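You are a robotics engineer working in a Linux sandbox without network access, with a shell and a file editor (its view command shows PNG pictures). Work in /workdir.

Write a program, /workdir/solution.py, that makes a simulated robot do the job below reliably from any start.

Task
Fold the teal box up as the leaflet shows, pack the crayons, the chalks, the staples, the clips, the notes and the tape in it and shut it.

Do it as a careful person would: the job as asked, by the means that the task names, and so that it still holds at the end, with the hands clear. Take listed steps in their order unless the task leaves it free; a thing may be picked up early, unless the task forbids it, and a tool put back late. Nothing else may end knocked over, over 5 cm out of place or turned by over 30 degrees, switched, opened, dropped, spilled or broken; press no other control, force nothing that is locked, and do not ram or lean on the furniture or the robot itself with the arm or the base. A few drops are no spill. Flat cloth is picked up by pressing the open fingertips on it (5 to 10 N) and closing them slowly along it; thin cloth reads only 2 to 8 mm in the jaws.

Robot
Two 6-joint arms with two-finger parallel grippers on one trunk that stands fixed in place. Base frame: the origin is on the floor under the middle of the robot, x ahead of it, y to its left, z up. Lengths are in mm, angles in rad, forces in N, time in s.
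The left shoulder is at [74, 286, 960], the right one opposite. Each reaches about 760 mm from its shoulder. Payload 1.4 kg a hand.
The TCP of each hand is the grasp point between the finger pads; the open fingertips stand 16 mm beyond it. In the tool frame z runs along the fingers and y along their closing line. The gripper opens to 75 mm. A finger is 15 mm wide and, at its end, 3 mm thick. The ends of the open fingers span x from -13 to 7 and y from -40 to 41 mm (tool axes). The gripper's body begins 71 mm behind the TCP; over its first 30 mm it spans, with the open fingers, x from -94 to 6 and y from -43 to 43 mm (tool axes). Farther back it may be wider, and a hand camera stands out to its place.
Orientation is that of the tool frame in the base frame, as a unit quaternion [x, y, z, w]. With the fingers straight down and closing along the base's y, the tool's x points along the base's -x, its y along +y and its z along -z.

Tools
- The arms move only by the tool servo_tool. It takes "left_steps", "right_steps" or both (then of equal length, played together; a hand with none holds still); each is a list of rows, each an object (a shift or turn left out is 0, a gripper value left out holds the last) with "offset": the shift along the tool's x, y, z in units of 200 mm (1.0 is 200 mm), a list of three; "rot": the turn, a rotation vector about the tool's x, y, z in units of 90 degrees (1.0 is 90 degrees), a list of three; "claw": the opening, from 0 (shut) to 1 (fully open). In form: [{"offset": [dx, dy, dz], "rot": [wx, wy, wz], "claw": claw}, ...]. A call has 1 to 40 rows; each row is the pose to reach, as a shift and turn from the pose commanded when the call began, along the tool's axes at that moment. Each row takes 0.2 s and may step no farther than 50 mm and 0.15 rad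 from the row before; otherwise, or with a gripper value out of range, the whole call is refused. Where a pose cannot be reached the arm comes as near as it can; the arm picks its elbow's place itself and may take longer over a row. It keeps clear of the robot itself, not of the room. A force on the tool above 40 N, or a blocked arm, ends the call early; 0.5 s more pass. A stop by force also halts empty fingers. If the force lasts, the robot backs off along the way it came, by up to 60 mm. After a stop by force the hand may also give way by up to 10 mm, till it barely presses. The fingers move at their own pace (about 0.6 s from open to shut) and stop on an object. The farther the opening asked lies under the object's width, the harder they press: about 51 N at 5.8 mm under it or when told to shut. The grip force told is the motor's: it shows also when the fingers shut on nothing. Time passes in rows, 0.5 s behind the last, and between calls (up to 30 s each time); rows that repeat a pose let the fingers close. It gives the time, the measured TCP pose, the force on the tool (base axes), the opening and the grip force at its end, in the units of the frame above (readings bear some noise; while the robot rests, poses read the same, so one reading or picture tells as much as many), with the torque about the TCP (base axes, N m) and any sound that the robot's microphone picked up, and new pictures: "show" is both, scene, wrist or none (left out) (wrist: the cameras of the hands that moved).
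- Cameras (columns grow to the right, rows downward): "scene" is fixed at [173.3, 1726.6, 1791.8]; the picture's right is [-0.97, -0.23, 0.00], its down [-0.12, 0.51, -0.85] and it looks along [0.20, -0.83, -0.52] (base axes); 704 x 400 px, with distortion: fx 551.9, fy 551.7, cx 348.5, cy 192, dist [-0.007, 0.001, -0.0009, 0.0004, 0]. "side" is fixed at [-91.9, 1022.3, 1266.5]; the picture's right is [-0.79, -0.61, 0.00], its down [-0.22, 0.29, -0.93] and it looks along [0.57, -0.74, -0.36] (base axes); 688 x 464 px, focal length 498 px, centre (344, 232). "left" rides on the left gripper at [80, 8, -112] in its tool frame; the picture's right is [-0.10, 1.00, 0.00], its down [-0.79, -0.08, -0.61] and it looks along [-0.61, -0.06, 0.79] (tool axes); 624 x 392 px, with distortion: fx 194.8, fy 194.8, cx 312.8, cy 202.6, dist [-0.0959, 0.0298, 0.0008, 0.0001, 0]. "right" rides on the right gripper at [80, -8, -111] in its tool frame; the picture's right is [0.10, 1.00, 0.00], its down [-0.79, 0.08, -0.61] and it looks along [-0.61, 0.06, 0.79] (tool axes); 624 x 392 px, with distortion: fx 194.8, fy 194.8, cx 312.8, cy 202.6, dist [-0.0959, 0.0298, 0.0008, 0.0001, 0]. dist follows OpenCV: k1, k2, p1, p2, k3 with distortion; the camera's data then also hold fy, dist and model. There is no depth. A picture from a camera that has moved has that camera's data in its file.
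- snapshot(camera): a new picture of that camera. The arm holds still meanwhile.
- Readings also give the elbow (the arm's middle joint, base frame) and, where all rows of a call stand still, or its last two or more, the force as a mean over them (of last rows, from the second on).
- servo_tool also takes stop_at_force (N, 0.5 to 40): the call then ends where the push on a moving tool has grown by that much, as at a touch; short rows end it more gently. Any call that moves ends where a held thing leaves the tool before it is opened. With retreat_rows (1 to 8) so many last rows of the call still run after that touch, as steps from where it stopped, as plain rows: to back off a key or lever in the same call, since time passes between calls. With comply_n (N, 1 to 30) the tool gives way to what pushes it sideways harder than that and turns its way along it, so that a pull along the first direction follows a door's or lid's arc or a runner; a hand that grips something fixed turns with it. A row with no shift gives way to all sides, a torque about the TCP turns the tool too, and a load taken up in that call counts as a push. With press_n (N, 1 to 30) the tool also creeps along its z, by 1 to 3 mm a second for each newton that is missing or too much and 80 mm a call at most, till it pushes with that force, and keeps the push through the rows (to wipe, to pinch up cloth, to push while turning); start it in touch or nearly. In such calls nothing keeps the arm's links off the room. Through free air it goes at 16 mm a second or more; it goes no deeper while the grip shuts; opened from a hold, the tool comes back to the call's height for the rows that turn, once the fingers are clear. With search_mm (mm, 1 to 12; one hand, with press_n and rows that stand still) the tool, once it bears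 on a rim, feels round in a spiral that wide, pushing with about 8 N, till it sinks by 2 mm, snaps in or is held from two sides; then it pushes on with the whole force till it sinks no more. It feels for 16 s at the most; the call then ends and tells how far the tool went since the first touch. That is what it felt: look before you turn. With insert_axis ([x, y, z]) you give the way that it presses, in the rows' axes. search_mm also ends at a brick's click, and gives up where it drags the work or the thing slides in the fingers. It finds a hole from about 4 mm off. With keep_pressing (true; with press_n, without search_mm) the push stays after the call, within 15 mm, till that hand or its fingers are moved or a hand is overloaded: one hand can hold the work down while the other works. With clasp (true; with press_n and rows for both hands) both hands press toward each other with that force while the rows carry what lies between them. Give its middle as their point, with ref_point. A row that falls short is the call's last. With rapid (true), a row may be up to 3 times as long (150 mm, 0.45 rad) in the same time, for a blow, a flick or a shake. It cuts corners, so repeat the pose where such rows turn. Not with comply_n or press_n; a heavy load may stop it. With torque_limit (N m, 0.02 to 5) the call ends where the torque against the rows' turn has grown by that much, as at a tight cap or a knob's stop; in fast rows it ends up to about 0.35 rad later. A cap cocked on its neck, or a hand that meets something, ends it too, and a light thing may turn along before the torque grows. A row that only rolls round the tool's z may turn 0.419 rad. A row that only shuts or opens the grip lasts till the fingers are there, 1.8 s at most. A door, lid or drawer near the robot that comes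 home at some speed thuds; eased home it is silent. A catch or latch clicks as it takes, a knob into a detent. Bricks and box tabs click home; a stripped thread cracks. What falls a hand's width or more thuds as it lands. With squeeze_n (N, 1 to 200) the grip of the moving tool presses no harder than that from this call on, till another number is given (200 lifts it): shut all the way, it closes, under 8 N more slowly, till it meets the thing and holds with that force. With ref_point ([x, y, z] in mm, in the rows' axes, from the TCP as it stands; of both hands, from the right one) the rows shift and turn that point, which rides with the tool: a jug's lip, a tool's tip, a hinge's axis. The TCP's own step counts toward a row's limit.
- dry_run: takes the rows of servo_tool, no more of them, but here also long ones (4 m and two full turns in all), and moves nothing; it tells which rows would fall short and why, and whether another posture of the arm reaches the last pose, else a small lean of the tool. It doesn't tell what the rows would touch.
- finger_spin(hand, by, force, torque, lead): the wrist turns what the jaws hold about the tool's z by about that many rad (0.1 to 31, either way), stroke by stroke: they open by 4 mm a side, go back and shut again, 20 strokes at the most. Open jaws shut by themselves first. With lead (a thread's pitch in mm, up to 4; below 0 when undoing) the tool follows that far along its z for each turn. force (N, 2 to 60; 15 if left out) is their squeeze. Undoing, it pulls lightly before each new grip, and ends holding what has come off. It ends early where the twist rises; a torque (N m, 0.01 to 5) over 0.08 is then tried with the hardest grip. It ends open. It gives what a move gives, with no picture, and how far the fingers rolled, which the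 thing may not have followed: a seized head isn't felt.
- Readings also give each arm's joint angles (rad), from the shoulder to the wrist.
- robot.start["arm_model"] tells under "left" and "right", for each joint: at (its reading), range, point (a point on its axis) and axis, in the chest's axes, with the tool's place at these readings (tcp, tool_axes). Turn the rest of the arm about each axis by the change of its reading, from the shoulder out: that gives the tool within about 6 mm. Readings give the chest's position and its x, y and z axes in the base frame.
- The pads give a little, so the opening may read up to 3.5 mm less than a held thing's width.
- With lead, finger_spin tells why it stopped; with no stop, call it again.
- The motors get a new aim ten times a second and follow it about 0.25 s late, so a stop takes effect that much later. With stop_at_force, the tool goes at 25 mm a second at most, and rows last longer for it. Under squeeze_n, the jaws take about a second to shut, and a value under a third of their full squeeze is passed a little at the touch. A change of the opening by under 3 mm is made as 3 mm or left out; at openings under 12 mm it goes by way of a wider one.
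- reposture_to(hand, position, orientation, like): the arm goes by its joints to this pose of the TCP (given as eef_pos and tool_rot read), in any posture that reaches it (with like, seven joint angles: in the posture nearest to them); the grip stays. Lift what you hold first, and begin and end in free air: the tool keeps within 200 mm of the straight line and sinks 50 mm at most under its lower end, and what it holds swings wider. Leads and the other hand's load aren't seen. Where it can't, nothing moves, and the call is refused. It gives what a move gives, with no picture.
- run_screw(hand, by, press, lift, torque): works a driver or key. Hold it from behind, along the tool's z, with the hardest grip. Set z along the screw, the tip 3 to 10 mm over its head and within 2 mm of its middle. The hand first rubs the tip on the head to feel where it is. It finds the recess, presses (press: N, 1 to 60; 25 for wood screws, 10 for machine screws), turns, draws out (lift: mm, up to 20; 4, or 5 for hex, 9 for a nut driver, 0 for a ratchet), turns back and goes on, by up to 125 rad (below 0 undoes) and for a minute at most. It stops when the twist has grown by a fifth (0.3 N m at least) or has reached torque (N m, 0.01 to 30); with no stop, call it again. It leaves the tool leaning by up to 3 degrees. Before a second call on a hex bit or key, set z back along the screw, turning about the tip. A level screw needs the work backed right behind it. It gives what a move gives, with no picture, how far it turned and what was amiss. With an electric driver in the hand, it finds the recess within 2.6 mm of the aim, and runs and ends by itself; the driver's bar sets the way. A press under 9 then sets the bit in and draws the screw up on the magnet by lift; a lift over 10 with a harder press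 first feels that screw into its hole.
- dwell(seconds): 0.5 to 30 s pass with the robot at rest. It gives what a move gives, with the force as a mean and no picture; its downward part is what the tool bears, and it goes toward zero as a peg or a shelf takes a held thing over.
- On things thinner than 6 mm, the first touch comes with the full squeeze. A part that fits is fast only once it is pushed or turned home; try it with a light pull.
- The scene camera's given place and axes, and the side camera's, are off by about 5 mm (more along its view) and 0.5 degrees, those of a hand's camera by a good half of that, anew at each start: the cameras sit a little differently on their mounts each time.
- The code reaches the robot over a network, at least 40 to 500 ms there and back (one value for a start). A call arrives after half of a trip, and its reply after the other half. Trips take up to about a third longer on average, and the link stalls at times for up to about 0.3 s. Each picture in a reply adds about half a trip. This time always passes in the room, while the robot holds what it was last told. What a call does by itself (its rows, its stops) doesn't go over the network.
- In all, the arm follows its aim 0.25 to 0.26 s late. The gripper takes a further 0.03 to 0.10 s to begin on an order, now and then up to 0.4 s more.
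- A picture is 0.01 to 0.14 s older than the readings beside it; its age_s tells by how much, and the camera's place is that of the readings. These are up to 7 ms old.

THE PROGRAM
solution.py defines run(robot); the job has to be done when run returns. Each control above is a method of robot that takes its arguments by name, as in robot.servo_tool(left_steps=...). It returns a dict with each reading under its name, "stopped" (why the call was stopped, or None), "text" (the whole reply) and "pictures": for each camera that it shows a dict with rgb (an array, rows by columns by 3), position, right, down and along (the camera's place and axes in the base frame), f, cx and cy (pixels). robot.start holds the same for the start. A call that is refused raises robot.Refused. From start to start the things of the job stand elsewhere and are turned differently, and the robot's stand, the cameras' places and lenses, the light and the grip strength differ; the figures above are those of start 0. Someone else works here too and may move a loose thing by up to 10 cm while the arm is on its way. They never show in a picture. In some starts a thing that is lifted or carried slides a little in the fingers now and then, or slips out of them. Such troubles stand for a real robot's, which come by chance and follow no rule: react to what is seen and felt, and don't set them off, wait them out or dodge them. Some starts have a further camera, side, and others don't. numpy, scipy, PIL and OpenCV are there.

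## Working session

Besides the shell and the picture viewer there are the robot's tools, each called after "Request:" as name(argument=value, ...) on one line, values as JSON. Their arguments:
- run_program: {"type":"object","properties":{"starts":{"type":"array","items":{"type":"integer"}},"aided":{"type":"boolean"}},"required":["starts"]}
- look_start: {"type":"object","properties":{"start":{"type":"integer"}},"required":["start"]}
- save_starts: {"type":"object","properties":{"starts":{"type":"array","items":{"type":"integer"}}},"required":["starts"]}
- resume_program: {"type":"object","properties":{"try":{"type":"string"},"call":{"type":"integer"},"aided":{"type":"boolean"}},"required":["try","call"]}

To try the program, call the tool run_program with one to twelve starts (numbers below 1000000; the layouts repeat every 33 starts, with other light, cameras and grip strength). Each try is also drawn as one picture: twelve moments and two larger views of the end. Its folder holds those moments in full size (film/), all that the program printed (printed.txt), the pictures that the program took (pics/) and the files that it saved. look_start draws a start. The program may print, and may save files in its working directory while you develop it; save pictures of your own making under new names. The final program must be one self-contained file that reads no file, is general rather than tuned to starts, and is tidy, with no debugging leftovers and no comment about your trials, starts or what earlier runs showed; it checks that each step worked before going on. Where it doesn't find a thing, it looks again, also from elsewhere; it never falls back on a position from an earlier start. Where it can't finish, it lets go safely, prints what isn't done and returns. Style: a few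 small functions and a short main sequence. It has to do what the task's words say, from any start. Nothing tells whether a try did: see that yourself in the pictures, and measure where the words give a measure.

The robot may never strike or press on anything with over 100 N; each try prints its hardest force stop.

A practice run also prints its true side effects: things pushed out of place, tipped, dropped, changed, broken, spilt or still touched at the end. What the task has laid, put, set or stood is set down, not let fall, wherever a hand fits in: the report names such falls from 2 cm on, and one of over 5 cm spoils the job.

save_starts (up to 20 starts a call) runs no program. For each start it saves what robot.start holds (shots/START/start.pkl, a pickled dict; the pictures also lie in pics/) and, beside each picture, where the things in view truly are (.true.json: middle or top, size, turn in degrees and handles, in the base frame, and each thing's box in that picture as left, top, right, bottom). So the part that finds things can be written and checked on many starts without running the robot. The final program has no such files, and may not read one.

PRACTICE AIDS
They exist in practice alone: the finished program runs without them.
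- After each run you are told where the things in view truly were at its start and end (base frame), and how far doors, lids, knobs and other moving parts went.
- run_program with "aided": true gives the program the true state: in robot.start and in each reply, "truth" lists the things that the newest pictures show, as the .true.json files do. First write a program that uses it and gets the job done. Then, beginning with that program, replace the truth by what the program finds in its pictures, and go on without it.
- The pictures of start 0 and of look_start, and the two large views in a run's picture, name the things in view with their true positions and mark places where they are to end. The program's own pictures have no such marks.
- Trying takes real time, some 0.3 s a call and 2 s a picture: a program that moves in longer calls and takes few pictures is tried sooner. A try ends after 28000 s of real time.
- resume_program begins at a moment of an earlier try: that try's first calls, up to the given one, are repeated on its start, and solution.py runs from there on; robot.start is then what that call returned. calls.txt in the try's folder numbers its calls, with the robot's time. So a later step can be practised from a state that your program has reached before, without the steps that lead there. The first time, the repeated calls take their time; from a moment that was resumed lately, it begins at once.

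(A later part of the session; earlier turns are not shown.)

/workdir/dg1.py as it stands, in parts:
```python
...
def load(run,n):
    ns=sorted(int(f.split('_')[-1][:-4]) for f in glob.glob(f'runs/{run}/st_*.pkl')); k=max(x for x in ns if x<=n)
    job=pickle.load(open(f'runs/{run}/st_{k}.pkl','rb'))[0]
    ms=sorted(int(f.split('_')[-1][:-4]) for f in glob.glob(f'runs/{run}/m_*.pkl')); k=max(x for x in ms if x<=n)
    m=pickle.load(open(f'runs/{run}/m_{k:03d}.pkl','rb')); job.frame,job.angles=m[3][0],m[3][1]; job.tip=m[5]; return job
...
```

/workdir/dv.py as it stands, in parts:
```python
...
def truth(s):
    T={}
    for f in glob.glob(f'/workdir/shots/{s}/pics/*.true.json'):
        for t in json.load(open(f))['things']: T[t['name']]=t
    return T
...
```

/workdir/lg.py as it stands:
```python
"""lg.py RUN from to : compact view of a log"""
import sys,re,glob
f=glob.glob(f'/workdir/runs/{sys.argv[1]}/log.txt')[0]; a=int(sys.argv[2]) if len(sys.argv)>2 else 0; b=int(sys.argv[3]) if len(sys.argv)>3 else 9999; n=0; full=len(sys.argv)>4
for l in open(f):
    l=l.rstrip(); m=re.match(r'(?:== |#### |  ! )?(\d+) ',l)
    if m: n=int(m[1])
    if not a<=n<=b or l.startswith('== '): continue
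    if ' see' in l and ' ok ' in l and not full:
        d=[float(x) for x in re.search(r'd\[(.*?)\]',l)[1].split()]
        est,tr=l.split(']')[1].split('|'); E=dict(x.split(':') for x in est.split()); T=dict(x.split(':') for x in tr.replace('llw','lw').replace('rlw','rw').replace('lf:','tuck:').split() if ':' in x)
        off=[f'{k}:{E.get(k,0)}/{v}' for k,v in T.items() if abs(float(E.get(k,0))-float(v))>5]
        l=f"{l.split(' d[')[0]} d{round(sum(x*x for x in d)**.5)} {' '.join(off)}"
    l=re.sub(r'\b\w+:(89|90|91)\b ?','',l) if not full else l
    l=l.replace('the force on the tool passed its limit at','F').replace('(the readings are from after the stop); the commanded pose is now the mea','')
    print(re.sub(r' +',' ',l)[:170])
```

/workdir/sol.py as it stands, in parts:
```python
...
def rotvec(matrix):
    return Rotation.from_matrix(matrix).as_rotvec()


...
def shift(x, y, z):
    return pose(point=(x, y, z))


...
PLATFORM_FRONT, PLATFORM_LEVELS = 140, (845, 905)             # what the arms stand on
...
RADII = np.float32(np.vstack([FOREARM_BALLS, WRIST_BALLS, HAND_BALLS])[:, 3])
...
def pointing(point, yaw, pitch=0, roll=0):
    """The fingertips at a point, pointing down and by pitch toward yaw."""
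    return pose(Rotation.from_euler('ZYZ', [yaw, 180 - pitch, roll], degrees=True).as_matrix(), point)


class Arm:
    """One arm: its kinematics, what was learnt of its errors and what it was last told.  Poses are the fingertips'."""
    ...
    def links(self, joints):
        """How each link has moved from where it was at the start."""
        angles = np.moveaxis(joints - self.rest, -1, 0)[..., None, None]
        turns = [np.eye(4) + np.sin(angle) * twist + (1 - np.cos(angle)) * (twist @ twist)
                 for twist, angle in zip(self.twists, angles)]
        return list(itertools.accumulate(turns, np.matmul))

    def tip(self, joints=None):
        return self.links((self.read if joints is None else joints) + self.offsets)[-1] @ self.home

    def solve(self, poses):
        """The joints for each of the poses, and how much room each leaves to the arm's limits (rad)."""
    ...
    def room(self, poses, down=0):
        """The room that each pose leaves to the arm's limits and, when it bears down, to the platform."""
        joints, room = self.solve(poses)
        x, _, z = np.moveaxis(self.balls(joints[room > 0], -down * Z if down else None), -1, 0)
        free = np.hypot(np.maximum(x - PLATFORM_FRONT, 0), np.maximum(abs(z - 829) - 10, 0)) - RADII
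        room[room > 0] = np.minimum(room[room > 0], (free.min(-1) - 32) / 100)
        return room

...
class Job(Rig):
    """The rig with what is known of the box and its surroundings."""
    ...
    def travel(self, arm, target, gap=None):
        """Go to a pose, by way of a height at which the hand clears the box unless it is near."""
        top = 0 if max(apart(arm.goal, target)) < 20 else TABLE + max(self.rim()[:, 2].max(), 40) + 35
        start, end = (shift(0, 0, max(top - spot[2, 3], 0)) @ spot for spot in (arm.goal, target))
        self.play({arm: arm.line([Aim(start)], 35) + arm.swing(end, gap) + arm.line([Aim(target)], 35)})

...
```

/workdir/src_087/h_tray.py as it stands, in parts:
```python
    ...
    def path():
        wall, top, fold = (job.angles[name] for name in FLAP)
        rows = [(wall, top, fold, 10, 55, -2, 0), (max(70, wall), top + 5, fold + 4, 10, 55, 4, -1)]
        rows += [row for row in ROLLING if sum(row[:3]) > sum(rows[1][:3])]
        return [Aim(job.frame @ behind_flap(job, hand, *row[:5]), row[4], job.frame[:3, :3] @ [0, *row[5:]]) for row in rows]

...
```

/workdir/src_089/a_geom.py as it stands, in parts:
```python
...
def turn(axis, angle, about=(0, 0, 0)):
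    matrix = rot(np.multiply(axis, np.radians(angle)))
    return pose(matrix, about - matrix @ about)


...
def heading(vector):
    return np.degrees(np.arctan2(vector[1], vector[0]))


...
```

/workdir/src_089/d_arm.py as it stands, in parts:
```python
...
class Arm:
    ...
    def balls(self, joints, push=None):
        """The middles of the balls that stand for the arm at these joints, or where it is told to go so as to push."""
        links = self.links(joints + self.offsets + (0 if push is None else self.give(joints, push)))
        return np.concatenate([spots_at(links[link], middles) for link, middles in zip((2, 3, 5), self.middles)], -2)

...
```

```bash
cd /workdir && cat runs/088_start1/solution.py | head -60; for s in 0 1 3 4 5 9 14 17 30; do echo "== $s"; grep -A12 "roll_flap" runs/089_start$s/log.txt | grep -E "roll |choose hold" | cut -c1-170 | head -4; done
```

```text
import os; os.environ["OMP_NUM_THREADS"]=os.environ["OPENBLAS_NUM_THREADS"]="1"
import sys; sys.path.insert(0,'/workdir')
from dbg import *
def run(robot):
    job=Job(robot); rng=np.random.default_rng(int(abs(robot.start['left_eef_pos'][0])*10)); out=[]; t0=time.time()
    for arm in job.arms: job.travel(arm,pointing(arm.shoulder+[300,0,-60],0))
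    k=0
    while k<130 and time.time()-t0<330:
        c=np.array([rng.uniform(280,480),rng.uniform(-50,330),0]); T={}
        for arm in job.arms:
            s=np.sign(arm.shoulder[1]); p=c+[rng.uniform(-110,110),s*rng.uniform(-20,120),rng.uniform(745,860)]
            T[arm]=pointing(p,heading(p-arm.shoulder),rng.uniform(-5,45))@turn(X,rng.normal(0,18))@turn(Z,rng.uniform(-115,115))
        mover=job.arms[k%2]; other=job.other(mover)
        if min(a.room(T[a][None])[0] for a in T)<0.1: continue
        a,b=mover.balls(T[mover]),other.balls(T[other]); D=norm(a[:,None]-b,axis=-1)-RADII[:,None]-RADII; i,j=np.unravel_index(D.argmin(),D.shape)
        if not -30<D.min()<70: continue
        u=unit((b[j]-a[i])*[1,1,0.3]); path=np.array([shift(*u*s)@T[mover] for s in D.min()+np.arange(-100,56,4)])
        if mover.room(path).min()<0.05: continue
        P={mover:path,other:np.repeat(T[other][None],len(path),0)}; rows={}
        for arm in job.arms:
            cmd=[arm.links(q)[-1]@arm.home@shift(0,0,-16) for q in arm.solve(P[arm])[0]]
            rows[arm.name+'_steps']=[{'offset':list(m[:3,3]/200),'rot':list(rotvec(m[:3,:3])/(np.pi/2))} for m in inv(arm.command)@np.array(cmd)]
        try: r=robot.dry_run(**rows)
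        except robot.Refused as e: print('ref',e); k+=1; continue
        out.append((mover.name,P[job.left],P[job.right],r['text'])); k+=1
        if k<3: print(r['text'][:700])
    pickle.dump((out,job.arms),open('dry.pkl','wb')); print(k,time.time()-t0)
== 0
   left choose hold [ 0. 55.  3.] cost 11 hands 49 walls 25 own 11
309 roll l [ 26.1 -74.2  62.7] F [-1.1 -6.8  3. ] o 54.5 wt:48 iw:12 fw:92 rfe:112 lfe:99 lbe:-27 rs:88 box 412,313,741 173 t0
311 roll l [ 25.5 -72.4  49.4] F [-1.2 -1.6  5.7] o 55.1 wt:80 iw:11 fw:91 rfe:96 lfe:98 rs:89 lbe:-27 box 412,313,741 173 t0
313 roll l [ 25.5 -72.   40.9] F [-1.5 -2.7  8.1] o 54.8 wt:98 fw:91 iw:15 rfe:94 lfe:92 rs:91 lbe:-27 box 412,313,741 173 t0
== 1
   left choose hold [-45.  55.   3.] cost 13 hands 31 walls 16 own 6
   left choose hold [ 0. 55.  3.] cost 15 hands 31 walls 26 own 8
   left choose hold [-0. 55.  3.] cost 14 hands 31 walls 26 own 7
   left choose hold [ 0. 55.  3.] cost 14 hands 31 walls 26 own 7
== 3
   left choose hold [ 0. 55.  3.] cost 9 hands 52 walls 25 own 7
280 roll l [ 27.1 -75.1  64.4] F [-0.3 -6.6  5.4] o 54.7 wt:43 iw:12 fw:93 rfe:118 rbe:-32 rs:81 lfe:123 box 413,295,741 -175 t0
282 roll l [ 27.4 -73.7  52.6] F [-0.2 -2.3 12.4] o 55.1 wt:59 iw:28 fw:92 rfe:102 lfe:102 rs:84 rbe:-32 box 413,295,741 -175 t0
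284 roll l [ 26.9 -74.2  50.2] F [ 3.1 -4.2 21.5] o 54.7 wt:51 iw:54 fw:91 rfe:100 lfe:100 rs:85 rbe:-32 box 413,295,741 -175 t0
== 4
   left choose hold [45. 55.  3.] cost 12 hands 45 walls 25 own 7
371 roll l [ 18.4 -74.4  60.3] F [-2.7 -6.5  2.4] o 54.5 wt:52 iw:12 fw:91 rfe:109 rbe:-45 rs:91 lfe:99 box 428,313,741 170 t0
373 roll l [ 17.7 -73.7  46.4] F [-1.8 -1.9  4.9] o 55.1 wt:84 iw:11 fw:91 rfe:95 rbe:-45 rs:91 lfe:97 box 428,312,741 170 t0
375 roll l [ 18.1 -73.   39.4] F [-1.2 -3.   8.5] o 54.9 wt:98 fw:91 iw:15 rfe:93 rbe:-45 rs:91 lfe:93 box 428,312,741 170 t0
== 5
   left choose hold [-45.  55.   3.] cost 11 hands 42 walls 17 own 7
377 roll l [ 32.4 -67.7  64. ] F [-0.7 -6.   4. ] o 54.7 wt:41 iw:12 fw:91 rfe:108 lbe:-45 ls:83 lfe:99 box 376,299,741 174 t0
379 roll l [ 30.8 -64.7  49.9] F [-1.6 -1.8  5.4] o 55.2 wt:75 iw:11 fw:91 rfe:94 lbe:-45 ls:87 lfe:97 box 376,299,741 174 t0
381 roll l [ 31.3 -61.4  38.2] F [-1.5 -2.   6.7] o 55.0 wt:98 fw:91 iw:14 rfe:92 lbe:-45 ls:90 lfe:92 box 376,299,741 174 t0
== 9
   left choose hold [45. 55.  3.] cost 19 hands 30 walls 25 own 8
   left choose hold [-45.  55.   3.] cost 16 hands 32 walls 21 own 6
408 roll l [ 33.9 -63.4  59.3] F [-0.7 -6.2  4.4] o 54.7 wt:48 iw:12 fw:92 rfe:111 lbe:-31 ls:82 lfe:99 box 435,252,741 150 t0
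410 roll l [ 33.1 -63.1  45.8] F [-2.  -1.5  5.2] o 55.0 wt:81 iw:11 fw:91 rfe:96 lbe:-31 ls:88 lfe:98 box 435,252,741 150 t0
== 14
   left choose hold [ 0. 55.  3.] cost 8 hands 52 walls 17 own 7
340 roll l [ 23.1 -73.3  63.3] F [-1.5 -4.5  4. ] o 54.8 wt:50 iw:12 fw:93 rfe:122 lfe:113 rs:82 rbe:-43 box 420,254,741 -172 t0
342 roll l [ 23.9 -73.7  53.9] F [ 0.1 -1.9 10.9] o 55.1 wt:59 iw:26 fw:92 rfe:102 lfe:102 rs:84 rbe:-42 box 420,254,741 -172 t0
344 roll l [ 24.1 -74.5  49.6] F [ 1.1 -3.8 18.8] o 54.8 wt:49 iw:56 fw:91 rfe:100 lfe:100 rs:84 rbe:-42 box 420,254,741 -172 t0
== 17
   left choose hold [-45.  55.   3.] cost 19 hands 28 walls 17 own 6
   left choose hold [-45.  55.   3.] cost 20 hands 29 walls 19 own 6
   left choose hold [-45.  55.   3.] cost 19 hands 29 walls 19 own 6
   left choose hold [-45.  55.   3.] cost 20 hands 30 walls 19 own 6
== 30
   left choose hold [ 0. 55.  3.] cost 18 hands 28 walls 27 own 6
288 roll l [ 31.6 -58.5  58.3] F [-1.6 -5.4  3.7] o 54.7 wt:59 iw:12 fw:91 rfe:110 rs:87 lfe:100 ls:83 box 424,198,741 137 t0
290 roll l [ 32.1 -58.9  39.4] F [-2.8 -1.4  1.6] o 55.2 wt:89 iw:12 fw:91 rfe:94 rs:89 lfe:95 ls:89 box 424,198,741 137 t0
292 roll l [ 37.7 -56.6  27.1] F [-1.7 -1.7  1.2] o 55.2 wt:47 fw:76 rfe:89 rs:90 lfe:89 ls:91 box 424,198,741 137 t0
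```

```bash
cd /workdir && export OMP_NUM_THREADS=1 OPENBLAS_NUM_THREADS=1 && python3 - <<'E'
import pickle,numpy as np
from sol import *
out,arms=pickle.load(open('runs/088_start1/dry.pkl','rb')) if 0 else (None,None)
s=pickle.load(open('shots/0/start.pkl','rb'))
for n in('left','right'):
    a=Arm(s,n); print(np.degrees(a.low).round(),np.degrees(a.high).round(),np.degrees(a.rest).round())
E
grep -m1 -A6 "" runs/088_start1/printed.txt | cut -c1-600
cat > solution.py <<'E'
import os; os.environ["OMP_NUM_THREADS"]=os.environ["OPENBLAS_NUM_THREADS"]="1"
import sys; sys.path.insert(0,'/workdir')
from dbg import *
def run(robot):
    job=Job(robot); rng=np.random.default_rng(int(abs(robot.start['left_eef_pos'][0])*10)); out=[]; t0=time.time()
    for arm in job.arms: job.travel(arm,arm.parked)
    k=0
    while k<150 and time.time()-t0<200:
        arm=job.arms[k%2]; s=np.sign(arm.shoulder[1])
        q0=arm.solve(pointing(arm.shoulder+[300,0,-130],0)[None])[0][0]
        q1=q0.copy(); q1[1:3]+=rng.normal(0,.25,2)
        q1[3:]=rng.uniform(arm.low[3:]+.05,arm.high[3:]-.05)
        q0[5]=q1[5]
        if arm.tip(q1)[2,3]>1000 or arm.tip(q1)[0,3]<230 or arm.room(arm.tip(q1)[None])[0]<0.03: continue
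        q=q0+(q1-q0)*np.linspace(0,1,30)[:,None]
        cmd=[arm.links(j)[-1]@arm.home@shift(0,0,-16) for j in q]
        rows={arm.name+'_steps':[{'offset':list(m[:3,3]/200),'rot':list(rotvec(m[:3,:3])/(np.pi/2))} for m in inv(arm.command)@np.array(cmd)]}
        try: r=robot.dry_run(**rows)
        except robot.Refused as e: print('ref',e); k+=1; continue
        out.append((arm.name,q,r['text'])); k+=1
        if k<3: print(r['text'][:700])
    pickle.dump((out,job.arms),open('dry.pkl','wb')); print(k,time.time()-t0)
E
```

```text
[-148.  -88.    2.  -88.    2. -118.] [173. 118. 175.  88. 178. 118.] [45. 20. 87. 73. 90. 45.]
[-148.  -88.    2.  -88.    2. -118.] [173. 118. 175.  88. 178. 118.] [-45.   4.  92.  84.  91. -45.]
left hand would fall short: row 34, 35, 36, 37, 38, 39 (row 34: the arm would meet the other arm; short by 4.0 mm and 0.0 rad; another posture of the arm reaches the last pose)
right hand would fall short: row 38, 39 (row 38: the arm would meet the other arm; short by 6.0 mm and 0.0 rad; another posture of the arm reaches the last pose)
130 75.91147589683533
```

Request:
run_program(starts=[1,2], aided=true)

```text
start 1: the program ran to its end; ended at 37 s after 152 calls; force stops 0; side effects: none; picture: runs/091_start1/film.png
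truly, at the start (base frame, mm): teal box middle [431.0, 255.0, 741.0], turned -61.0 degrees; crayons middle [422.0, -102.0, 761.0], turned 99.0 degrees; teal box inside top [432.0, 256.0, 743.0], turned -61.0 degrees; chalks middle [406.0, 7.0, 761.0], turned 99.0 degrees; staples middle [509.0, -88.0, 760.0], turned 99.0 degrees; clips middle [493.0, 20.0, 761.0], turned 99.0 degrees; notes middle [596.0, -75.0, 761.0], turned 99.0 degrees; tape middle [580.0, 34.0, 761.0], turned 99.0 degrees; yellow t-shirt middle [402.0, -696.0, 766.0], its own corners (two of the hem, then the upper outer ends) [[420.0, -704.0, 741.0], [386.0, -645.0, 741.0], [364.0, -609.0, 745.0], [468.0, -769.0, 741.0]], the middle of its top edge [402.0, -581.0, 741.0], 24% lying open; teal box inner wall middle [302.0, 183.0, 741.0], turned to 0.0 degrees (shut 90.0, open 0.0); teal box wall top middle [324.0, 195.0, 741.0], turned to -0.0 degrees (shut 90.0, open 0.0); teal box front wall middle [347.0, 208.0, 741.0], turned to -0.0 degrees (shut 90.0, open 0.0); teal box right front ear middle [408.0, 94.0, 741.0], turned to -0.0 degrees (shut 90.0, open 0.0); teal box left front ear middle [281.0, 319.0, 741.0], turned to -0.0 degrees (shut 90.0, open 0.0); teal box right side middle [494.0, 143.0, 741.0], turned to 0.0 degrees (shut 90.0, open 0.0); teal box left side middle [367.0, 368.0, 741.0], turned to 0.0 degrees (shut 90.0, open 0.0)
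truly, at the end (base frame, mm): teal box middle [431.0, 255.0, 741.0], turned -61.0 degrees; crayons middle [422.0, -102.0, 761.0], turned 99.0 degrees; teal box inside top [432.0, 256.0, 743.0], turned -61.0 degrees; chalks middle [406.0, 7.0, 761.0], turned 99.0 degrees; staples middle [509.0, -88.0, 760.0], turned 99.0 degrees; clips middle [493.0, 20.0, 761.0], turned 99.0 degrees; notes middle [596.0, -75.0, 761.0], turned 99.0 degrees; tape middle [580.0, 34.0, 761.0], turned 99.0 degrees; teal box left front ear middle [281.0, 319.0, 741.0], turned to -0.0 degrees (shut 90.0, open 0.0); teal box left side middle [367.0, 368.0, 741.0], turned to 0.0 degrees (shut 90.0, open 0.0); teal box left back ear middle [451.0, 415.0, 741.0], turned to 0.0 degrees (shut 90.0, open 0.0); yellow t-shirt middle [402.0, -696.0, 766.0], its own corners (two of the hem, then the upper outer ends) [[420.0, -704.0, 741.0], [386.0, -645.0, 741.0], [364.0, -609.0, 745.0], [468.0, -769.0, 741.0]], the middle of its top edge [402.0, -581.0, 741.0], 24% lying open; teal box front wall middle [347.0, 208.0, 741.0], turned to -0.0 degrees (shut 90.0, open 0.0); teal box wall top middle [324.0, 195.0, 741.0], turned to -0.0 degrees (shut 90.0, open 0.0); teal box inner wall middle [302.0, 183.0, 741.0], turned to 0.0 degrees (shut 90.0, open 0.0); teal box left lid wing middle [539.0, 453.0, 741.0], turned to 0.0 degrees (shut 90.0, open 0.0)
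truly, parts that move: teal box inner wall turns from 90 (shut) to 0 (open) degrees: 0 at the start, 0 to 0 on the way, 0 at the end; teal box wall top turns from 90 (shut) to 0 (open) degrees: -0 at the start, -0 to -0 on the way, -0 at the end; teal box front wall turns from 90 (shut) to 0 (open) degrees: -0 at the start, -0 to -0 on the way, -0 at the end; teal box right front ear turns from 90 (shut) to 0 (open) degrees: -0 at the start, -0 to -0 on the way, -0 at the end; teal box left front ear turns from 90 (shut) to 0 (open) degrees: -0 at the start, -0 to -0 on the way, -0 at the end; teal box right side turns from 90 (shut) to 0 (open) degrees: 0 at the start, 0 to 0 on the way, 0 at the end; teal box left side turns from 90 (shut) to 0 (open) degrees: 0 at the start, 0 to 0 on the way, 0 at the end; teal box left back ear turns from 90 (shut) to 0 (open) degrees: 0 at the start, 0 to 0 on the way, 0 at the end
left hand would fall short: row 29, 30 (row 29: joint 4 at its end (1 is at the shoulder); short by 5.0 mm and 3.281 rad; another posture of the arm reaches the last pose)
every row is in reach
150 66.52960681915283

start 2: the program ran to its end; ended at 17 s after 152 calls; force stops 0; side effects: none; picture: runs/091_start2/film.png
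truly, at the start (base frame, mm): teal box middle [356.0, 116.0, 741.0], turned -103.0 degrees; crayons middle [449.0, -141.0, 761.0], turned 9.0 degrees; teal box inside top [357.0, 115.0, 743.0], turned -103.0 degrees; chalks middle [558.0, -123.0, 761.0], turned 9.0 degrees; staples middle [464.0, -228.0, 760.0], turned 9.0 degrees; clips middle [572.0, -210.0, 761.0], turned 9.0 degrees; notes middle [478.0, -315.0, 761.0], turned 10.0 degrees; tape middle [587.0, -297.0, 761.0], turned 10.0 degrees; teal box right front ear middle [230.0, 12.0, 741.0], turned to -0.0 degrees (shut 90.0, open 0.0); teal box right side middle [326.0, -10.0, 741.0], turned to 0.0 degrees (shut 90.0, open 0.0); teal box front wall middle [261.0, 137.0, 741.0], turned to -0.0 degrees (shut 90.0, open 0.0); teal box wall top middle [236.0, 143.0, 741.0], turned to -0.0 degrees (shut 90.0, open 0.0); teal box inner wall middle [211.0, 149.0, 741.0], turned to -0.0 degrees (shut 90.0, open 0.0); teal box right back ear middle [420.0, -32.0, 741.0], turned to 0.0 degrees (shut 90.0, open 0.0); teal box back wall middle [450.0, 94.0, 741.0], turned to -0.0 degrees (shut 90.0, open 0.0); teal box left front ear middle [288.0, 264.0, 741.0], turned to -0.0 degrees (shut 90.0, open 0.0)
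truly, at the end (base frame, mm): teal box middle [356.0, 116.0, 741.0], turned -103.0 degrees; crayons middle [449.0, -141.0, 761.0], turned 9.0 degrees; teal box inside top [357.0, 115.0, 743.0], turned -103.0 degrees; chalks middle [558.0, -123.0, 761.0], turned 9.0 degrees; staples middle [464.0, -228.0, 760.0], turned 9.0 degrees; clips middle [572.0, -210.0, 761.0], turned 9.0 degrees; notes middle [478.0, -315.0, 761.0], turned 10.0 degrees; tape middle [587.0, -297.0, 761.0], turned 10.0 degrees; teal box left front ear middle [288.0, 264.0, 741.0], turned to -0.0 degrees (shut 90.0, open 0.0); teal box left side middle [385.0, 241.0, 741.0], turned to 0.0 degrees (shut 90.0, open 0.0); teal box inner wall middle [211.0, 149.0, 741.0], turned to -0.0 degrees (shut 90.0, open 0.0); yellow t-shirt middle [352.0, -796.0, 766.0], its own corners (two of the hem, then the upper outer ends) [[370.0, -804.0, 741.0], [336.0, -745.0, 741.0], [314.0, -709.0, 745.0], [418.0, -869.0, 741.0]], the middle of its top edge [352.0, -681.0, 741.0], 24% lying open; teal box wall top middle [236.0, 143.0, 741.0], turned to -0.0 degrees (shut 90.0, open 0.0); teal box front wall middle [261.0, 137.0, 741.0], turned to -0.0 degrees (shut 90.0, open 0.0); teal box left back ear middle [478.0, 220.0, 741.0], turned to 0.0 degrees (shut 90.0, open 0.0)
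truly, parts that move: teal box right front ear turns from 90 (shut) to 0 (open) degrees: -0 at the start, -0 to -0 on the way, -0 at the end; teal box right side turns from 90 (shut) to 0 (open) degrees: 0 at the start, 0 to 0 on the way, 0 at the end; teal box front wall turns from 90 (shut) to 0 (open) degrees: -0 at the start, -0 to -0 on the way, -0 at the end; teal box wall top turns from 90 (shut) to 0 (open) degrees: -0 at the start, -0 to -0 on the way, -0 at the end; teal box inner wall turns from 90 (shut) to 0 (open) degrees: -0 at the start, -0 to -0 on the way, -0 at the end; teal box right back ear turns from 90 (shut) to 0 (open) degrees: 0 at the start, 0 to 0 on the way, 0 at the end; teal box back wall turns from 90 (shut) to 0 (open) degrees: -0 at the start, -0 to -0 on the way, -0 at the end; teal box left front ear turns from 90 (shut) to 0 (open) degrees: -0 at the start, -0 to -0 on the way, -0 at the end
every row is in reach
every row is in reach
150 47.23409676551819
```

```bash
cd /workdir && export OMP_NUM_THREADS=1 OPENBLAS_NUM_THREADS=1 && cat > dry7.py <<'E'
from dbg import *
import re,glob,collections
C=collections.Counter(); rows=[]
for f in glob.glob('runs/091_*/dry.pkl'):
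    out,arms=pickle.load(open(f,'rb'))
    for n,q,t in out:
        m=re.search(r'\(row (\d+): ([^;]*);',t); C[m[2] if m else 'ok']+=1
        if m and 'body' in m[2]: rows.append((n,np.degrees(q[int(m[1])-1]),arms[n=='right'].tip(q[int(m[1])-1])[:3,3],re.search(r'short by [^;]*',t)[0]))
print(C)
for r in sorted(rows,key=lambda r:(r[0],r[1][4])): print(r[0][0],r[1].round(),r[2].round(),r[3])
E
python3 dry7.py
```

```text
Counter({'ok': 294, 'joint 4 at its end (1 is at the shoulder)': 3, "the arm can't take that pose from this posture": 2, 'joint 6 at its end (1 is at the shoulder)': 1})
```

```bash
cd /workdir && python3 lg.py 089_start1 336 358 | cut -c1-200; grep -nE "^(34[0-9]|35[0-5])[ :]" runs/089_start1/calls.txt | cut -c1-260; python3 lg.py 089_start14 305 318 | cut -c1-200
```

```text
337 seel ok 0.77/0.00 d9 
342 tip l [106.2 -73.3 54.5] F [-1.4 1.2 7.9] o 2.2 rs:88 rfe:88 rbe:-45 fw:67 wt:1 iw:1 bw:-1 box 327,225,810 7 t67
 ! 345 ["left hand out of reach, approached as far as the arm can: row 16 (row 16: the arm would meet the robot's body; short by 9.0 mm and 0.087 rad)"]
#### 345 recover
#### 350 fold_front
#### 350 fold_ear left front ear
#### 350 fold_ear right front ear
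#### 350 raise_wall front wall
#### 350 lock_wall
#### 350 roll_flap
 left arrange 148 -> [395. 309. 130.] [16. 0.] hops [(np.int32(0), 10)]
353 seel BAD 0.17/0.09 d[-0. 0. 0.] fw:32 rfe:74 rbe:-45 ls:87 lfe:75 lbe:-44 | rbe:-45 rfe:86 bw:5 fw:31 wt:1 iw:1 box 320,284,741 9 t0
 ! 354 ["left hand out of reach, approached as far as the arm can: row 14 (row 14: the arm would meet the robot's body; short by 13.0 mm and 0.122 rad)"]
#### 354 recover
340:340 834.8 s servo_tool
341:341 839.1 s servo_tool
342:342 839.3 s snapshot
343:343 843.1 s servo_tool
344:344 845.9 s servo_tool
345:345 850.5 s servo_tool
346:346 852.0 s servo_tool
347:347 853.0 s servo_tool
348:348 856.1 s servo_tool
349:349 857.1 s reposture_to
350:350 858.0 s reposture_to
351:351 867.8 s servo_tool
352:352 869.0 s dwell
353:353 869.1 s snapshot
354:354 876.4 s servo_tool
355:355 877.9 s servo_tool
308 tip l [106.3 -66.6 53.3] F [-1.7 1.9 4.1] o 2.1 rs:87 rfe:87 rbe:-42 fw:69 wt:1 iw:1 bw:-1 lfe:85 box 324,239,811 6 t69
 ! 311 ["left hand out of reach, approached as far as the arm can: row 16 (row 16: the arm would meet the robot's body; short by 8.0 mm and 0.087 rad)"]
#### 311 recover
#### 316 fold_front
#### 316 fold_ear left front ear
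#### 316 fold_ear right front ear
#### 316 raise_wall front wall
#### 316 lock_wall
#### 316 roll_flap
 left arrange 170 -> [ 427. 266. -172.] [6. 0.] hops [(np.int32(0), 16)]
```

```bash
cd /workdir && cat > solution.py <<'E'
import os; os.environ["OMP_NUM_THREADS"]=os.environ["OPENBLAS_NUM_THREADS"]="1"
import sys; sys.path.insert(0,'/workdir')
from dbg import *
def run(robot):
    job=Job(robot); rng=np.random.default_rng(int(abs(robot.start['left_eef_pos'][0])*10)); out=[]; t0=time.time()
    for arm in job.arms: job.travel(arm,arm.parked)
    k=0
    while k<200 and time.time()-t0<150:
        arm=job.arms[k%2]; s=np.sign(arm.shoulder[1])
        p=np.array([rng.uniform(130,260),arm.shoulder[1]+s*rng.uniform(-330,150),rng.uniform(745,960)])
        T=pointing(p,heading(p-arm.shoulder),rng.uniform(-15,45))@turn(X,rng.normal(0,15))@turn(Z,rng.uniform(-115,115))
        path=np.array([shift(d,0,0)@T for d in np.arange(170,-1,-5)])
        q,room=arm.solve(path); n=np.argmax(np.r_[room,-1]<0.03)
        if n<15: continue
        q=q[:n]
        cmd=[arm.links(j)[-1]@arm.home@shift(0,0,-16) for j in q]
        rows={arm.name+'_steps':[{'offset':list(m[:3,3]/200),'rot':list(rotvec(m[:3,:3])/(np.pi/2))} for m in inv(arm.command)@np.array(cmd)]}
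        try: r=robot.dry_run(**rows)
        except robot.Refused as e: print('ref',e); k+=1; continue
        out.append((arm.name,q,r['text'])); k+=1
    pickle.dump((out,job.arms),open('dry.pkl','wb')); print(k,time.time()-t0)
E
```

```text
(no output)
```

Request:
run_program(starts=[1,4], aided=true)

```text
start 1: the program ran to its end; ended at 47 s after 202 calls; force stops 0; side effects: none; picture: runs/092_start1/film.png
truly, at the start (base frame, mm): teal box middle [431.0, 255.0, 741.0], turned -61.0 degrees; crayons middle [422.0, -102.0, 761.0], turned 99.0 degrees; teal box inside top [432.0, 256.0, 743.0], turned -61.0 degrees; chalks middle [406.0, 7.0, 761.0], turned 99.0 degrees; staples middle [509.0, -88.0, 760.0], turned 99.0 degrees; clips middle [493.0, 20.0, 761.0], turned 99.0 degrees; notes middle [596.0, -75.0, 761.0], turned 99.0 degrees; tape middle [580.0, 34.0, 761.0], turned 99.0 degrees; yellow t-shirt middle [402.0, -696.0, 766.0], its own corners (two of the hem, then the upper outer ends) [[420.0, -704.0, 741.0], [386.0, -645.0, 741.0], [364.0, -609.0, 745.0], [468.0, -769.0, 741.0]], the middle of its top edge [402.0, -581.0, 741.0], 24% lying open; teal box inner wall middle [302.0, 183.0, 741.0], turned to 0.0 degrees (shut 90.0, open 0.0); teal box wall top middle [324.0, 195.0, 741.0], turned to -0.0 degrees (shut 90.0, open 0.0); teal box front wall middle [347.0, 208.0, 741.0], turned to -0.0 degrees (shut 90.0, open 0.0); teal box right front ear middle [408.0, 94.0, 741.0], turned to -0.0 degrees (shut 90.0, open 0.0); teal box left front ear middle [281.0, 319.0, 741.0], turned to -0.0 degrees (shut 90.0, open 0.0); teal box right side middle [494.0, 143.0, 741.0], turned to 0.0 degrees (shut 90.0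, open 0.0); teal box left side middle [367.0, 368.0, 741.0], turned to 0.0 degrees (shut 90.0, open 0.0)
truly, at the end (base frame, mm): teal box middle [431.0, 255.0, 741.0], turned -61.0 degrees; crayons middle [422.0, -102.0, 761.0], turned 99.0 degrees; teal box inside top [432.0, 256.0, 743.0], turned -61.0 degrees; chalks middle [406.0, 7.0, 761.0], turned 99.0 degrees; staples middle [509.0, -88.0, 760.0], turned 99.0 degrees; clips middle [493.0, 20.0, 761.0], turned 99.0 degrees; notes middle [596.0, -75.0, 761.0], turned 99.0 degrees; tape middle [580.0, 34.0, 761.0], turned 99.0 degrees; teal box left front ear middle [281.0, 319.0, 741.0], turned to -0.0 degrees (shut 90.0, open 0.0); teal box left side middle [367.0, 368.0, 741.0], turned to 0.0 degrees (shut 90.0, open 0.0); teal box left back ear middle [451.0, 415.0, 741.0], turned to 0.0 degrees (shut 90.0, open 0.0); yellow t-shirt middle [402.0, -696.0, 766.0], its own corners (two of the hem, then the upper outer ends) [[420.0, -704.0, 741.0], [386.0, -645.0, 741.0], [364.0, -609.0, 745.0], [468.0, -769.0, 741.0]], the middle of its top edge [402.0, -581.0, 741.0], 24% lying open; teal box front wall middle [347.0, 208.0, 741.0], turned to -0.0 degrees (shut 90.0, open 0.0); teal box wall top middle [324.0, 195.0, 741.0], turned to -0.0 degrees (shut 90.0, open 0.0); teal box inner wall middle [302.0, 183.0, 741.0], turned to 0.0 degrees (shut 90.0, open 0.0); teal box left lid wing middle [539.0, 453.0, 741.0], turned to 0.0 degrees (shut 90.0, open 0.0)
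truly, parts that move: teal box inner wall turns from 90 (shut) to 0 (open) degrees: 0 at the start, 0 to 0 on the way, 0 at the end; teal box wall top turns from 90 (shut) to 0 (open) degrees: -0 at the start, -0 to -0 on the way, -0 at the end; teal box front wall turns from 90 (shut) to 0 (open) degrees: -0 at the start, -0 to -0 on the way, -0 at the end; teal box right front ear turns from 90 (shut) to 0 (open) degrees: -0 at the start, -0 to -0 on the way, -0 at the end; teal box left front ear turns from 90 (shut) to 0 (open) degrees: -0 at the start, -0 to -0 on the way, -0 at the end; teal box right side turns from 90 (shut) to 0 (open) degrees: 0 at the start, 0 to 0 on the way, 0 at the end; teal box left side turns from 90 (shut) to 0 (open) degrees: 0 at the start, 0 to 0 on the way, 0 at the end; teal box left back ear turns from 90 (shut) to 0 (open) degrees: 0 at the start, 0 to 0 on the way, 0 at the end
200 112.69276833534241

start 4: the program ran to its end; ended at 25 s after 202 calls; force stops 0; side effects: none; picture: runs/092_start4/film.png
truly, at the start (base frame, mm): teal box middle [342.0, 160.0, 741.0], turned 15.0 degrees; crayons middle [503.0, -194.0, 761.0], turned -133.0 degrees; teal box inside top [341.0, 162.0, 743.0], turned 15.0 degrees; chalks middle [428.0, -274.0, 761.0], turned -133.0 degrees; staples middle [439.0, -134.0, 760.0], turned -133.0 degrees; clips middle [364.0, -214.0, 761.0], turned -133.0 degrees; notes middle [375.0, -74.0, 761.0], turned -133.0 degrees; tape middle [300.0, -154.0, 761.0], turned -133.0 degrees; teal box front wall middle [366.0, 67.0, 741.0], turned to -0.0 degrees (shut 90.0, open 0.0); teal box wall top middle [373.0, 42.0, 741.0], turned to -0.0 degrees (shut 90.0, open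 0.0); teal box left side middle [217.0, 128.0, 741.0], turned to 0.0 degrees (shut 90.0, open 0.0); teal box left front ear middle [242.0, 32.0, 741.0], turned to -0.0 degrees (shut 90.0, open 0.0); teal box inner wall middle [379.0, 17.0, 741.0], turned to -0.0 degrees (shut 90.0, open 0.0); teal box back wall middle [317.0, 254.0, 741.0], turned to -0.0 degrees (shut 90.0, open 0.0); teal box left back ear middle [193.0, 221.0, 741.0], turned to 0.0 degrees (shut 90.0, open 0.0); teal box right side middle [467.0, 193.0, 741.0], turned to 0.0 degrees (shut 90.0, open 0.0)
truly, at the end (base frame, mm): teal box middle [342.0, 160.0, 741.0], turned 15.0 degrees; crayons middle [503.0, -194.0, 761.0], turned -133.0 degrees; teal box inside top [341.0, 162.0, 743.0], turned 15.0 degrees; chalks middle [428.0, -274.0, 761.0], turned -133.0 degrees; staples middle [439.0, -134.0, 760.0], turned -133.0 degrees; clips middle [364.0, -214.0, 761.0], turned -133.0 degrees; notes middle [375.0, -74.0, 761.0], turned -133.0 degrees; tape middle [300.0, -154.0, 761.0], turned -133.0 degrees; teal box lid flap middle [272.0, 427.0, 741.0], turned to 0.0 degrees (shut 90.0, open 0.0); teal box lid middle [294.0, 343.0, 741.0], turned to -0.0 degrees (shut 90.0, open 0.0); teal box left lid wing middle [178.0, 315.0, 741.0], turned to 0.0 degrees (shut 90.0, open 0.0); teal box right lid wing middle [409.0, 375.0, 741.0], turned to 0.0 degrees (shut 90.0, open 0.0); teal box back wall middle [317.0, 254.0, 741.0], turned to -0.0 degrees (shut 90.0, open 0.0); teal box left back ear middle [193.0, 221.0, 741.0], turned to 0.0 degrees (shut 90.0, open 0.0); yellow t-shirt middle [352.0, -746.0, 766.0], its own corners (two of the hem, then the upper outer ends) [[370.0, -754.0, 741.0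], [336.0, -695.0, 741.0], [314.0, -659.0, 745.0], [418.0, -819.0, 741.0]], the middle of its top edge [352.0, -631.0, 741.0], 24% lying open; teal box right back ear middle [442.0, 286.0, 741.0], turned to 0.0 degrees (shut 90.0, open 0.0)
truly, parts that move: teal box front wall turns from 90 (shut) to 0 (open) degrees: -0 at the start, -0 to -0 on the way, -0 at the end; teal box wall top turns from 90 (shut) to 0 (open) degrees: -0 at the start, -0 to -0 on the way, -0 at the end; teal box left side turns from 90 (shut) to 0 (open) degrees: 0 at the start, 0 to 0 on the way, 0 at the end; teal box left front ear turns from 90 (shut) to 0 (open) degrees: -0 at the start, -0 to -0 on the way, -0 at the end; teal box inner wall turns from 90 (shut) to 0 (open) degrees: -0 at the start, -0 to -0 on the way, -0 at the end; teal box back wall turns from 90 (shut) to 0 (open) degrees: -0 at the start, -0 to -0 on the way, -0 at the end; teal box left back ear turns from 90 (shut) to 0 (open) degrees: 0 at the start, 0 to 0 on the way, 0 at the end; teal box right side turns from 90 (shut) to 0 (open) degrees: 0 at the start, 0 to 0 on the way, 0 at the end
200 96.74505376815796
```

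```bash
cd /workdir && export OMP_NUM_THREADS=1 OPENBLAS_NUM_THREADS=1 && cat > dry7.py <<'E'
from dbg import *
import re,glob,collections
C=collections.Counter(); rows=[]; okk=[]
for f in glob.glob('runs/092_*/dry.pkl'):
    out,arms=pickle.load(open(f,'rb'))
    for n,q,t in out:
        a=arms[n=='right']
        m=re.search(r'\(row (\d+): ([^;]*);',t); C[m[2] if m else 'ok']+=1
        if m and 'body' in m[2]:
            j=q[int(m[1])-1]; b=a.balls(j); x,_,z=b.T; free=np.hypot(np.maximum(x-PLATFORM_FRONT,0),np.maximum(abs(z-829)-10,0))-RADII
            rows.append((n,np.degrees(j),a.tip(j)[:3,3],free.min(),free.argmin(),b[free.argmin()],int(m[1]),a,j))
            okk+=[(a,x) for x in q[:int(m[1])-1]]
        elif not m: okk+=[(a,x) for x in q]
if __name__=='__main__':
  print(C)
  print(np.percentile([r[3] for r in rows],[0,10,25,50,75,90,100]))
  for r in sorted(rows,key=lambda r:-r[3])[:40]: print(r[0][0],r[1].round(),r[2].round(),round(r[3]),r[4],r[5].round(),r[6])
E
python3 dry7.py
```

```text
Counter({'ok': 191, "the arm would meet the robot's body": 191, 'joint 6 at its end (1 is at the shoulder)': 18})
[ -1.5  14.8  21.2  29.1  46.5  76.6 138.1]
l [-11. -43. 145.  38.  86.   9.] [284. 325. 939.] 138 7 [130. 290. 991.] 9
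l [ 33. -23. 137.  57. 138.  15.] [257. 324. 949.] 131 14 [255. 322. 952.] 18
r [ 25. -37. 136.  59. 119.  10.] [ 243. -304.  959.] 129 14 [ 240. -302.  963.] 16
r [-39. -53. 144.  49.  85.  19.] [ 225. -395.  953.] 114 14 [ 222. -394.  957.] 17
r [ -9. -44. 150.  33.  71. -11.] [ 287. -281.  927.] 113 7 [ 130. -321.  966.] 15
l [ 10. -32. 148.  33.  91.  -3.] [279. 267. 887.] 111 7 [134. 295. 964.] 28
l [ 12. -44. 136.  63.  76.   6.] [194. 221. 955.] 101 14 [193. 223. 959.] 27
l [-48. -32. 151.  29.  59.   1.] [270. 392. 899.] 99 10 [190. 429. 938.] 17
r [ 38.   9. 157. -30.  83. -33.] [328. -96. 792.] 94 10 [ 246. -121.  835.] 1
r [ 16. -17. 141.  52. 136.  34.] [ 242. -367.  904.] 92 14 [ 241. -363.  908.] 16
r [-28. -42. 149.  69.  45.  23.] [ 184. -206.  949.] 91 14 [ 182. -209.  952.] 30
r [-12. -18. 152.  30.  51.  14.] [ 257. -216.  873.] 88 11 [ 217. -298.  903.] 27
r [-14. -56. 145.  65.  66. -65.] [ 206. -297.  934.] 88 14 [ 203. -298.  938.] 34
l [ 42. -32. 149.  34. 110.  22.] [248. 194. 887.] 87 14 [245. 195. 891.] 33
r [  0. -15. 146.  34.  86.   6.] [ 257. -284.  841.] 86 14 [ 256. -284.  846.] 21
r [  4. -50. 142.  75. 112. 103.] [ 198. -320.  934.] 85 14 [ 197. -318.  938.] 27
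r [ -7. -32. 137.  59.  92.  -9.] [ 218. -334.  918.] 83 14 [ 216. -334.  923.] 19
r [-56. -40. 137.  58.  88.   8.] [ 167. -434.  944.] 82 14 [ 165. -432.  949.] 28
l [  3. -53. 144.  64.  89.  51.] [197. 255. 932.] 82 14 [195. 255. 937.] 30
r [ 38. -49. 149.  63.  99. -80.] [ 214. -269.  912.] 77 14 [ 212. -269.  917.] 34
l [ 51. -45. 138.  75. 111.  77.] [157. 220. 937.] 74 14 [155. 220. 942.] 31
r [ 27. -23. 152.  33. 103. -10.] [ 245. -262.  847.] 74 14 [ 243. -262.  852.] 24
r [ 29. -32. 148.  32.  70.  -1.] [ 224. -142.  898.] 74 14 [ 222. -144.  902.] 34
r [ 52. -45. 141.  73. 122.  81.] [ 181. -240.  929.] 72 14 [ 179. -239.  934.] 26
r [ 36. -42. 143.  62. 105. -11.] [ 197. -267.  920.] 72 14 [ 195. -267.  925.] 24
r [-30. -62. 150.  62. 102. -80.] [ 146. -441.  936.] 72 14 [ 145. -439.  941.] 32
r [ 96.  10. 121.  39. 144. -15.] [183.  -7. 929.] 71 14 [179.  -8. 932.] 28
r [ 52. -31. 151.  30. 110.  14.] [ 234. -163.  879.] 71 14 [ 231. -164.  883.] 21
r [ -2. -36. 137.  69.  86.  11.] [ 179. -284.  928.] 71 14 [ 178. -284.  933.] 29
l [-39. -39. 155.  35.  80.  26.] [236. 374. 872.] 71 14 [234. 373. 876.] 29
r [ 14.  -6. 151.  29. 125.   3.] [ 242. -360.  828.] 71 14 [ 241. -357.  832.] 20
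l [  8. -37. 160.  21.  66.  -3.] [257. 199. 871.] 68 7 [121. 281. 921.] 33
l [ 27. -31. 136.  62.  78.   1.] [177. 197. 924.] 67 14 [177. 198. 929.] 26
r [ 10. -46. 161.  25.  81. -13.] [ 260. -247.  867.] 67 7 [ 116. -313.  920.] 14
l [ 42. -33. 150.  29.  86.  -3.] [222. 141. 886.] 65 14 [220. 143. 890.] 26
r [ 11. -54. 151.  62.  60. -94.] [ 199. -221.  909.] 64 14 [ 198. -223.  913.] 31
l [ 42. -25. 143.  42.  99.  13.] [222. 181. 883.] 64 14 [221. 182. 887.] 19
r [ 21. -19. 157.  24. 127.   8.] [ 257. -338.  842.] 63 7 [ 116. -290.  916.] 28
l [ 37. -51. 144.  75. 118.  56.] [164. 288. 920.] 58 14 [162. 287. 925.] 32
l [ -4. -63. 164.  41.  97.  36.] [225. 309. 864.] 57 14 [222. 308. 868.] 19
```

```bash
cd /workdir && export OMP_NUM_THREADS=1 OPENBLAS_NUM_THREADS=1 && cat > dry8.py <<'E'
from dry7 import *
def BB(L): return np.array([a.balls(j)-a.shoulder*[0,1,0] for a,j in L])
H=BB([(r[-2],r[-1]) for r in rows]); O=BB(okk)
sg=lambda L:np.array([np.sign(a.shoulder[1]) for a,j in L])[:,None]
H[...,1]*=sg([(r[-2],r[-1]) for r in rows]); O[...,1]*=sg(okk)
def free(B,x0,r0,top,m=32):
    x,y,z=np.moveaxis(B,-1,0)
    p=(np.hypot(np.maximum(x-140,0),np.maximum(abs(z-829)-10,0))-RADII).min(-1)-m
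    c=(np.sqrt((x-x0)**2+y**2+np.maximum(z-top,0)**2)-RADII)[:,3:].min(-1)-r0
    return p,c
best=[]
for x0 in (40,60,80):
  for top in (920,960,1000,1040,1100):
    for r0 in range(40,110,5):
        h=np.minimum(*free(H,x0,r0,top)); o=np.minimum(*free(O,x0,r0,top))
        best.append(((h>0).sum(),(o<0).mean().round(3),x0,top,r0,np.sort(h)[-4:].round()))
for k in (30,20,12,8,4,2,0):
    print(min([b for b in best if b[0]<=k],key=lambda b:b[1],default=None))
print(len(H),(free(O,60,0,960)[0]<0).mean())
p,c=free(H,60,75,1000); i=np.argsort(-np.minimum(p,c))[:16]
for k in i: print(rows[k][0][0],rows[k][1].round(),rows[k][2].round(),p[k].round(),c[k].round(),rows[k][6])
E
python3 dry8.py
```

```text
(np.int64(27), np.float64(0.042), 40, 960, 90, array([ 7., 13., 39., 62.]))
(np.int64(20), np.float64(0.073), 60, 1000, 80, array([ 7., 11., 39., 62.]))
(np.int64(10), np.float64(0.142), 80, 920, 105, array([ 7.,  7., 39., 44.]))
(np.int64(8), np.float64(0.187), 80, 960, 105, array([ 6.,  7., 34., 39.]))
None
None
None
191 0.022599875433757452
r [ 38.   9. 157. -30.  83. -33.] [328. -96. 792.] 62.0 77.0 1
r [ 96.  10. 121.  39. 144. -15.] [183.  -7. 929.] 39.0 96.0 28
l [ 64. -17. 152.  13. 108.   1.] [218. 100. 844.] 14.0 16.0 29
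r [ 15. -27. 161.  35.  98. 105.] [ 229. -237.  814.] 7.0 10.0 30
l [ 44.  -4. 146.  24.  87.  90.] [209.  80. 820.] 7.0 97.0 35
r [ 55.  27. 116.  33.  76. -10.] [206. -22. 783.] 6.0 128.0 32
r [-37.  -9. 151.  26.  88.  28.] [ 227. -393.  805.] 6.0 17.0 23
l [   8.    6.  148.   38.   72. -108.] [218. 260. 770.] 6.0 35.0 32
r [ 38. -30. 156.  27.  73. -40.] [ 206. -154.  846.] 5.0 27.0 32
r [ -2.   4. 148.  44. 121. 112.] [ 206. -364.  789.] 4.0 34.0 26
l [ 36.  -7. 154.  15.  78.  85.] [211.  92. 817.] 4.0 66.0 28
l [  6.  14. 165. -25.  70.  61.] [280. 180. 753.] 4.0 41.0 25
r [ 12.   3. 149.  38.  64. -92.] [ 207. -227.  782.] 4.0 37.0 22
r [-10.   5. 150.  36. 100.  90.] [ 216. -316.  771.] 3.0 38.0 21
r [ 45.  -3. 158. -14.  73.  95.] [212.  -9. 846.] 3.0 60.0 28
l [ -9. -18. 154.  40.  85.  42.] [205. 275. 822.] 2.0 14.0 28
```

```bash
cd /workdir && python3 lg.py 089_start28 0 100 full | cut -c1-150 | head -60; python3 - <<'E'
import dv,numpy as np
for n in range(33):
    try:
        b=dv.truth(n)['teal box']; c=np.array(b['centre'][:2]); print(n,c.round(),round(b['yaw']),round(np.linalg.norm(c-[60,-300])),end=' | ')
    except Exception as e: pass
E
```

```text
#### 0 get_bearings
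3 seel ok 0.89/0.01 d[-0.7 12.4 1. ] | box 476,335,741 -9 t0
6 seel ok 0.87/0.01 d[ -6.6 -13.7 -0.1] | box 476,335,741 -9 t0
9 seel ok 0.83/0.01 d[-3.4 2.6 7.6] | box 476,335,741 -9 t0
12 seel ok 0.88/0.01 d[-9.2 -1.5 -4.3] | box 476,335,741 -9 t0
17 seer BAD 0.21/0.25 d[ 0. -0. 0.] | box 476,335,741 -9 t0
20 seer BAD 0.34/0.81 d[ 0. -0. 0.] | box 476,335,741 -9 t0
23 seer BAD 0.00/0.17 d[ 0. -0. 0.] | box 476,335,741 -9 t0
26 seer ok 0.94/0.01 d[1.8 7.8 9.8] | box 476,335,741 -9 t0
30 seel ok 0.88/0.01 d[ -6.4 -16.7 -0.1] | box 476,335,741 -9 t0
33 seel ok 0.87/0.01 d[ -2.1 -11.8 1.4] | box 476,335,741 -9 t0
36 seel ok 0.85/0.01 d[-5.8 1.8 6.2] | box 476,335,741 -9 t0
39 seel ok 0.89/0.01 d[-9.1 -6. -4.5] | box 476,335,741 -9 t0
44 seer BAD 0.29/0.18 d[ 0. -0. 0.] | box 476,335,741 -9 t0
47 seer BAD 0.20/0.97 d[ 0. -0. 0.] | box 476,335,741 -9 t0
50 seer BAD 0.00/0.16 d[ 0. -0. 0.] | box 476,335,741 -9 t0
53 seer ok 0.95/0.01 d[ 0.8 6.3 13.2] | box 476,335,741 -9 t0
57 seel ok 0.90/0.01 d[ -1.2 -12.8 -0.1] | box 476,335,741 -9 t0
60 seel ok 0.85/0.01 d[ -2.3 -11.2 0.6] | box 476,335,741 -9 t0
63 seel ok 0.84/0.01 d[-6.7 2.9 6. ] | box 476,335,741 -9 t0
66 seel ok 0.90/0.01 d[-7.4 -7. -3.5] | box 476,335,741 -9 t0
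71 seer BAD 0.19/0.26 d[0. 0. 0.] | box 476,335,741 -9 t0
74 seer BAD 0.37/0.52 d[0. 0. 0.] | box 476,335,741 -9 t0
77 seer BAD 0.38/0.02 d[0. 0. 0.] | box 476,335,741 -9 t0
80 seer ok 0.94/0.01 d[-0. 5.9 14. ] | box 476,335,741 -9 t0
Given up, as the box could not be measured. Not done: finding the box and the things; folding the sides; raising the front; locking the front wall; fo
#### 81 recover
0 [463. 122.] -69 584 | 1 [431. 255.] -61 668 | 2 [356. 116.] -103 511 | 3 [465. 228.] -100 665 | 4 [342. 160.] 15 540 | 5 [465. 220.] -82 659 | 6 [456. 164.] -90 610 | 7 [316. 218.] -113 578 | 8 [283.  97.] -91 455 | 9 [516. 316.] 43 766 | 10 [440. 230.] -111 652 | 11 [421. 146.] -106 574 | 12 [486. 277.] -84 717 | 13 [368. 258.] -109 637 | 14 [318. 139.] 28 509 | 15 [409. 184.] -99 597 | 16 [395. 244.] -108 639 | 17 [360. 129.] -118 523 | 18 [387. 235.] -115 627 | 19 [449. 201.] -109 634 | 20 [439.  63.] -103 525 | 21 [435. 138.] -99 577 | 22 [448. 127.] -117 577 | 23 [334.  74.] -91 464 | 24 [441. 152.] -78 591 | 25 [437. 262.] -108 677 | 26 [360. 302.] -96 673 | 27 [323. 250.] -85 610 | 28 [476. 335.] -9 759 | 29 [499. 203.] 33 668 | 30 [443. 255.] -104 674 | 31 [376.  -5.] -69 432 | 32 [366. 225.] -96 608 | 
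```

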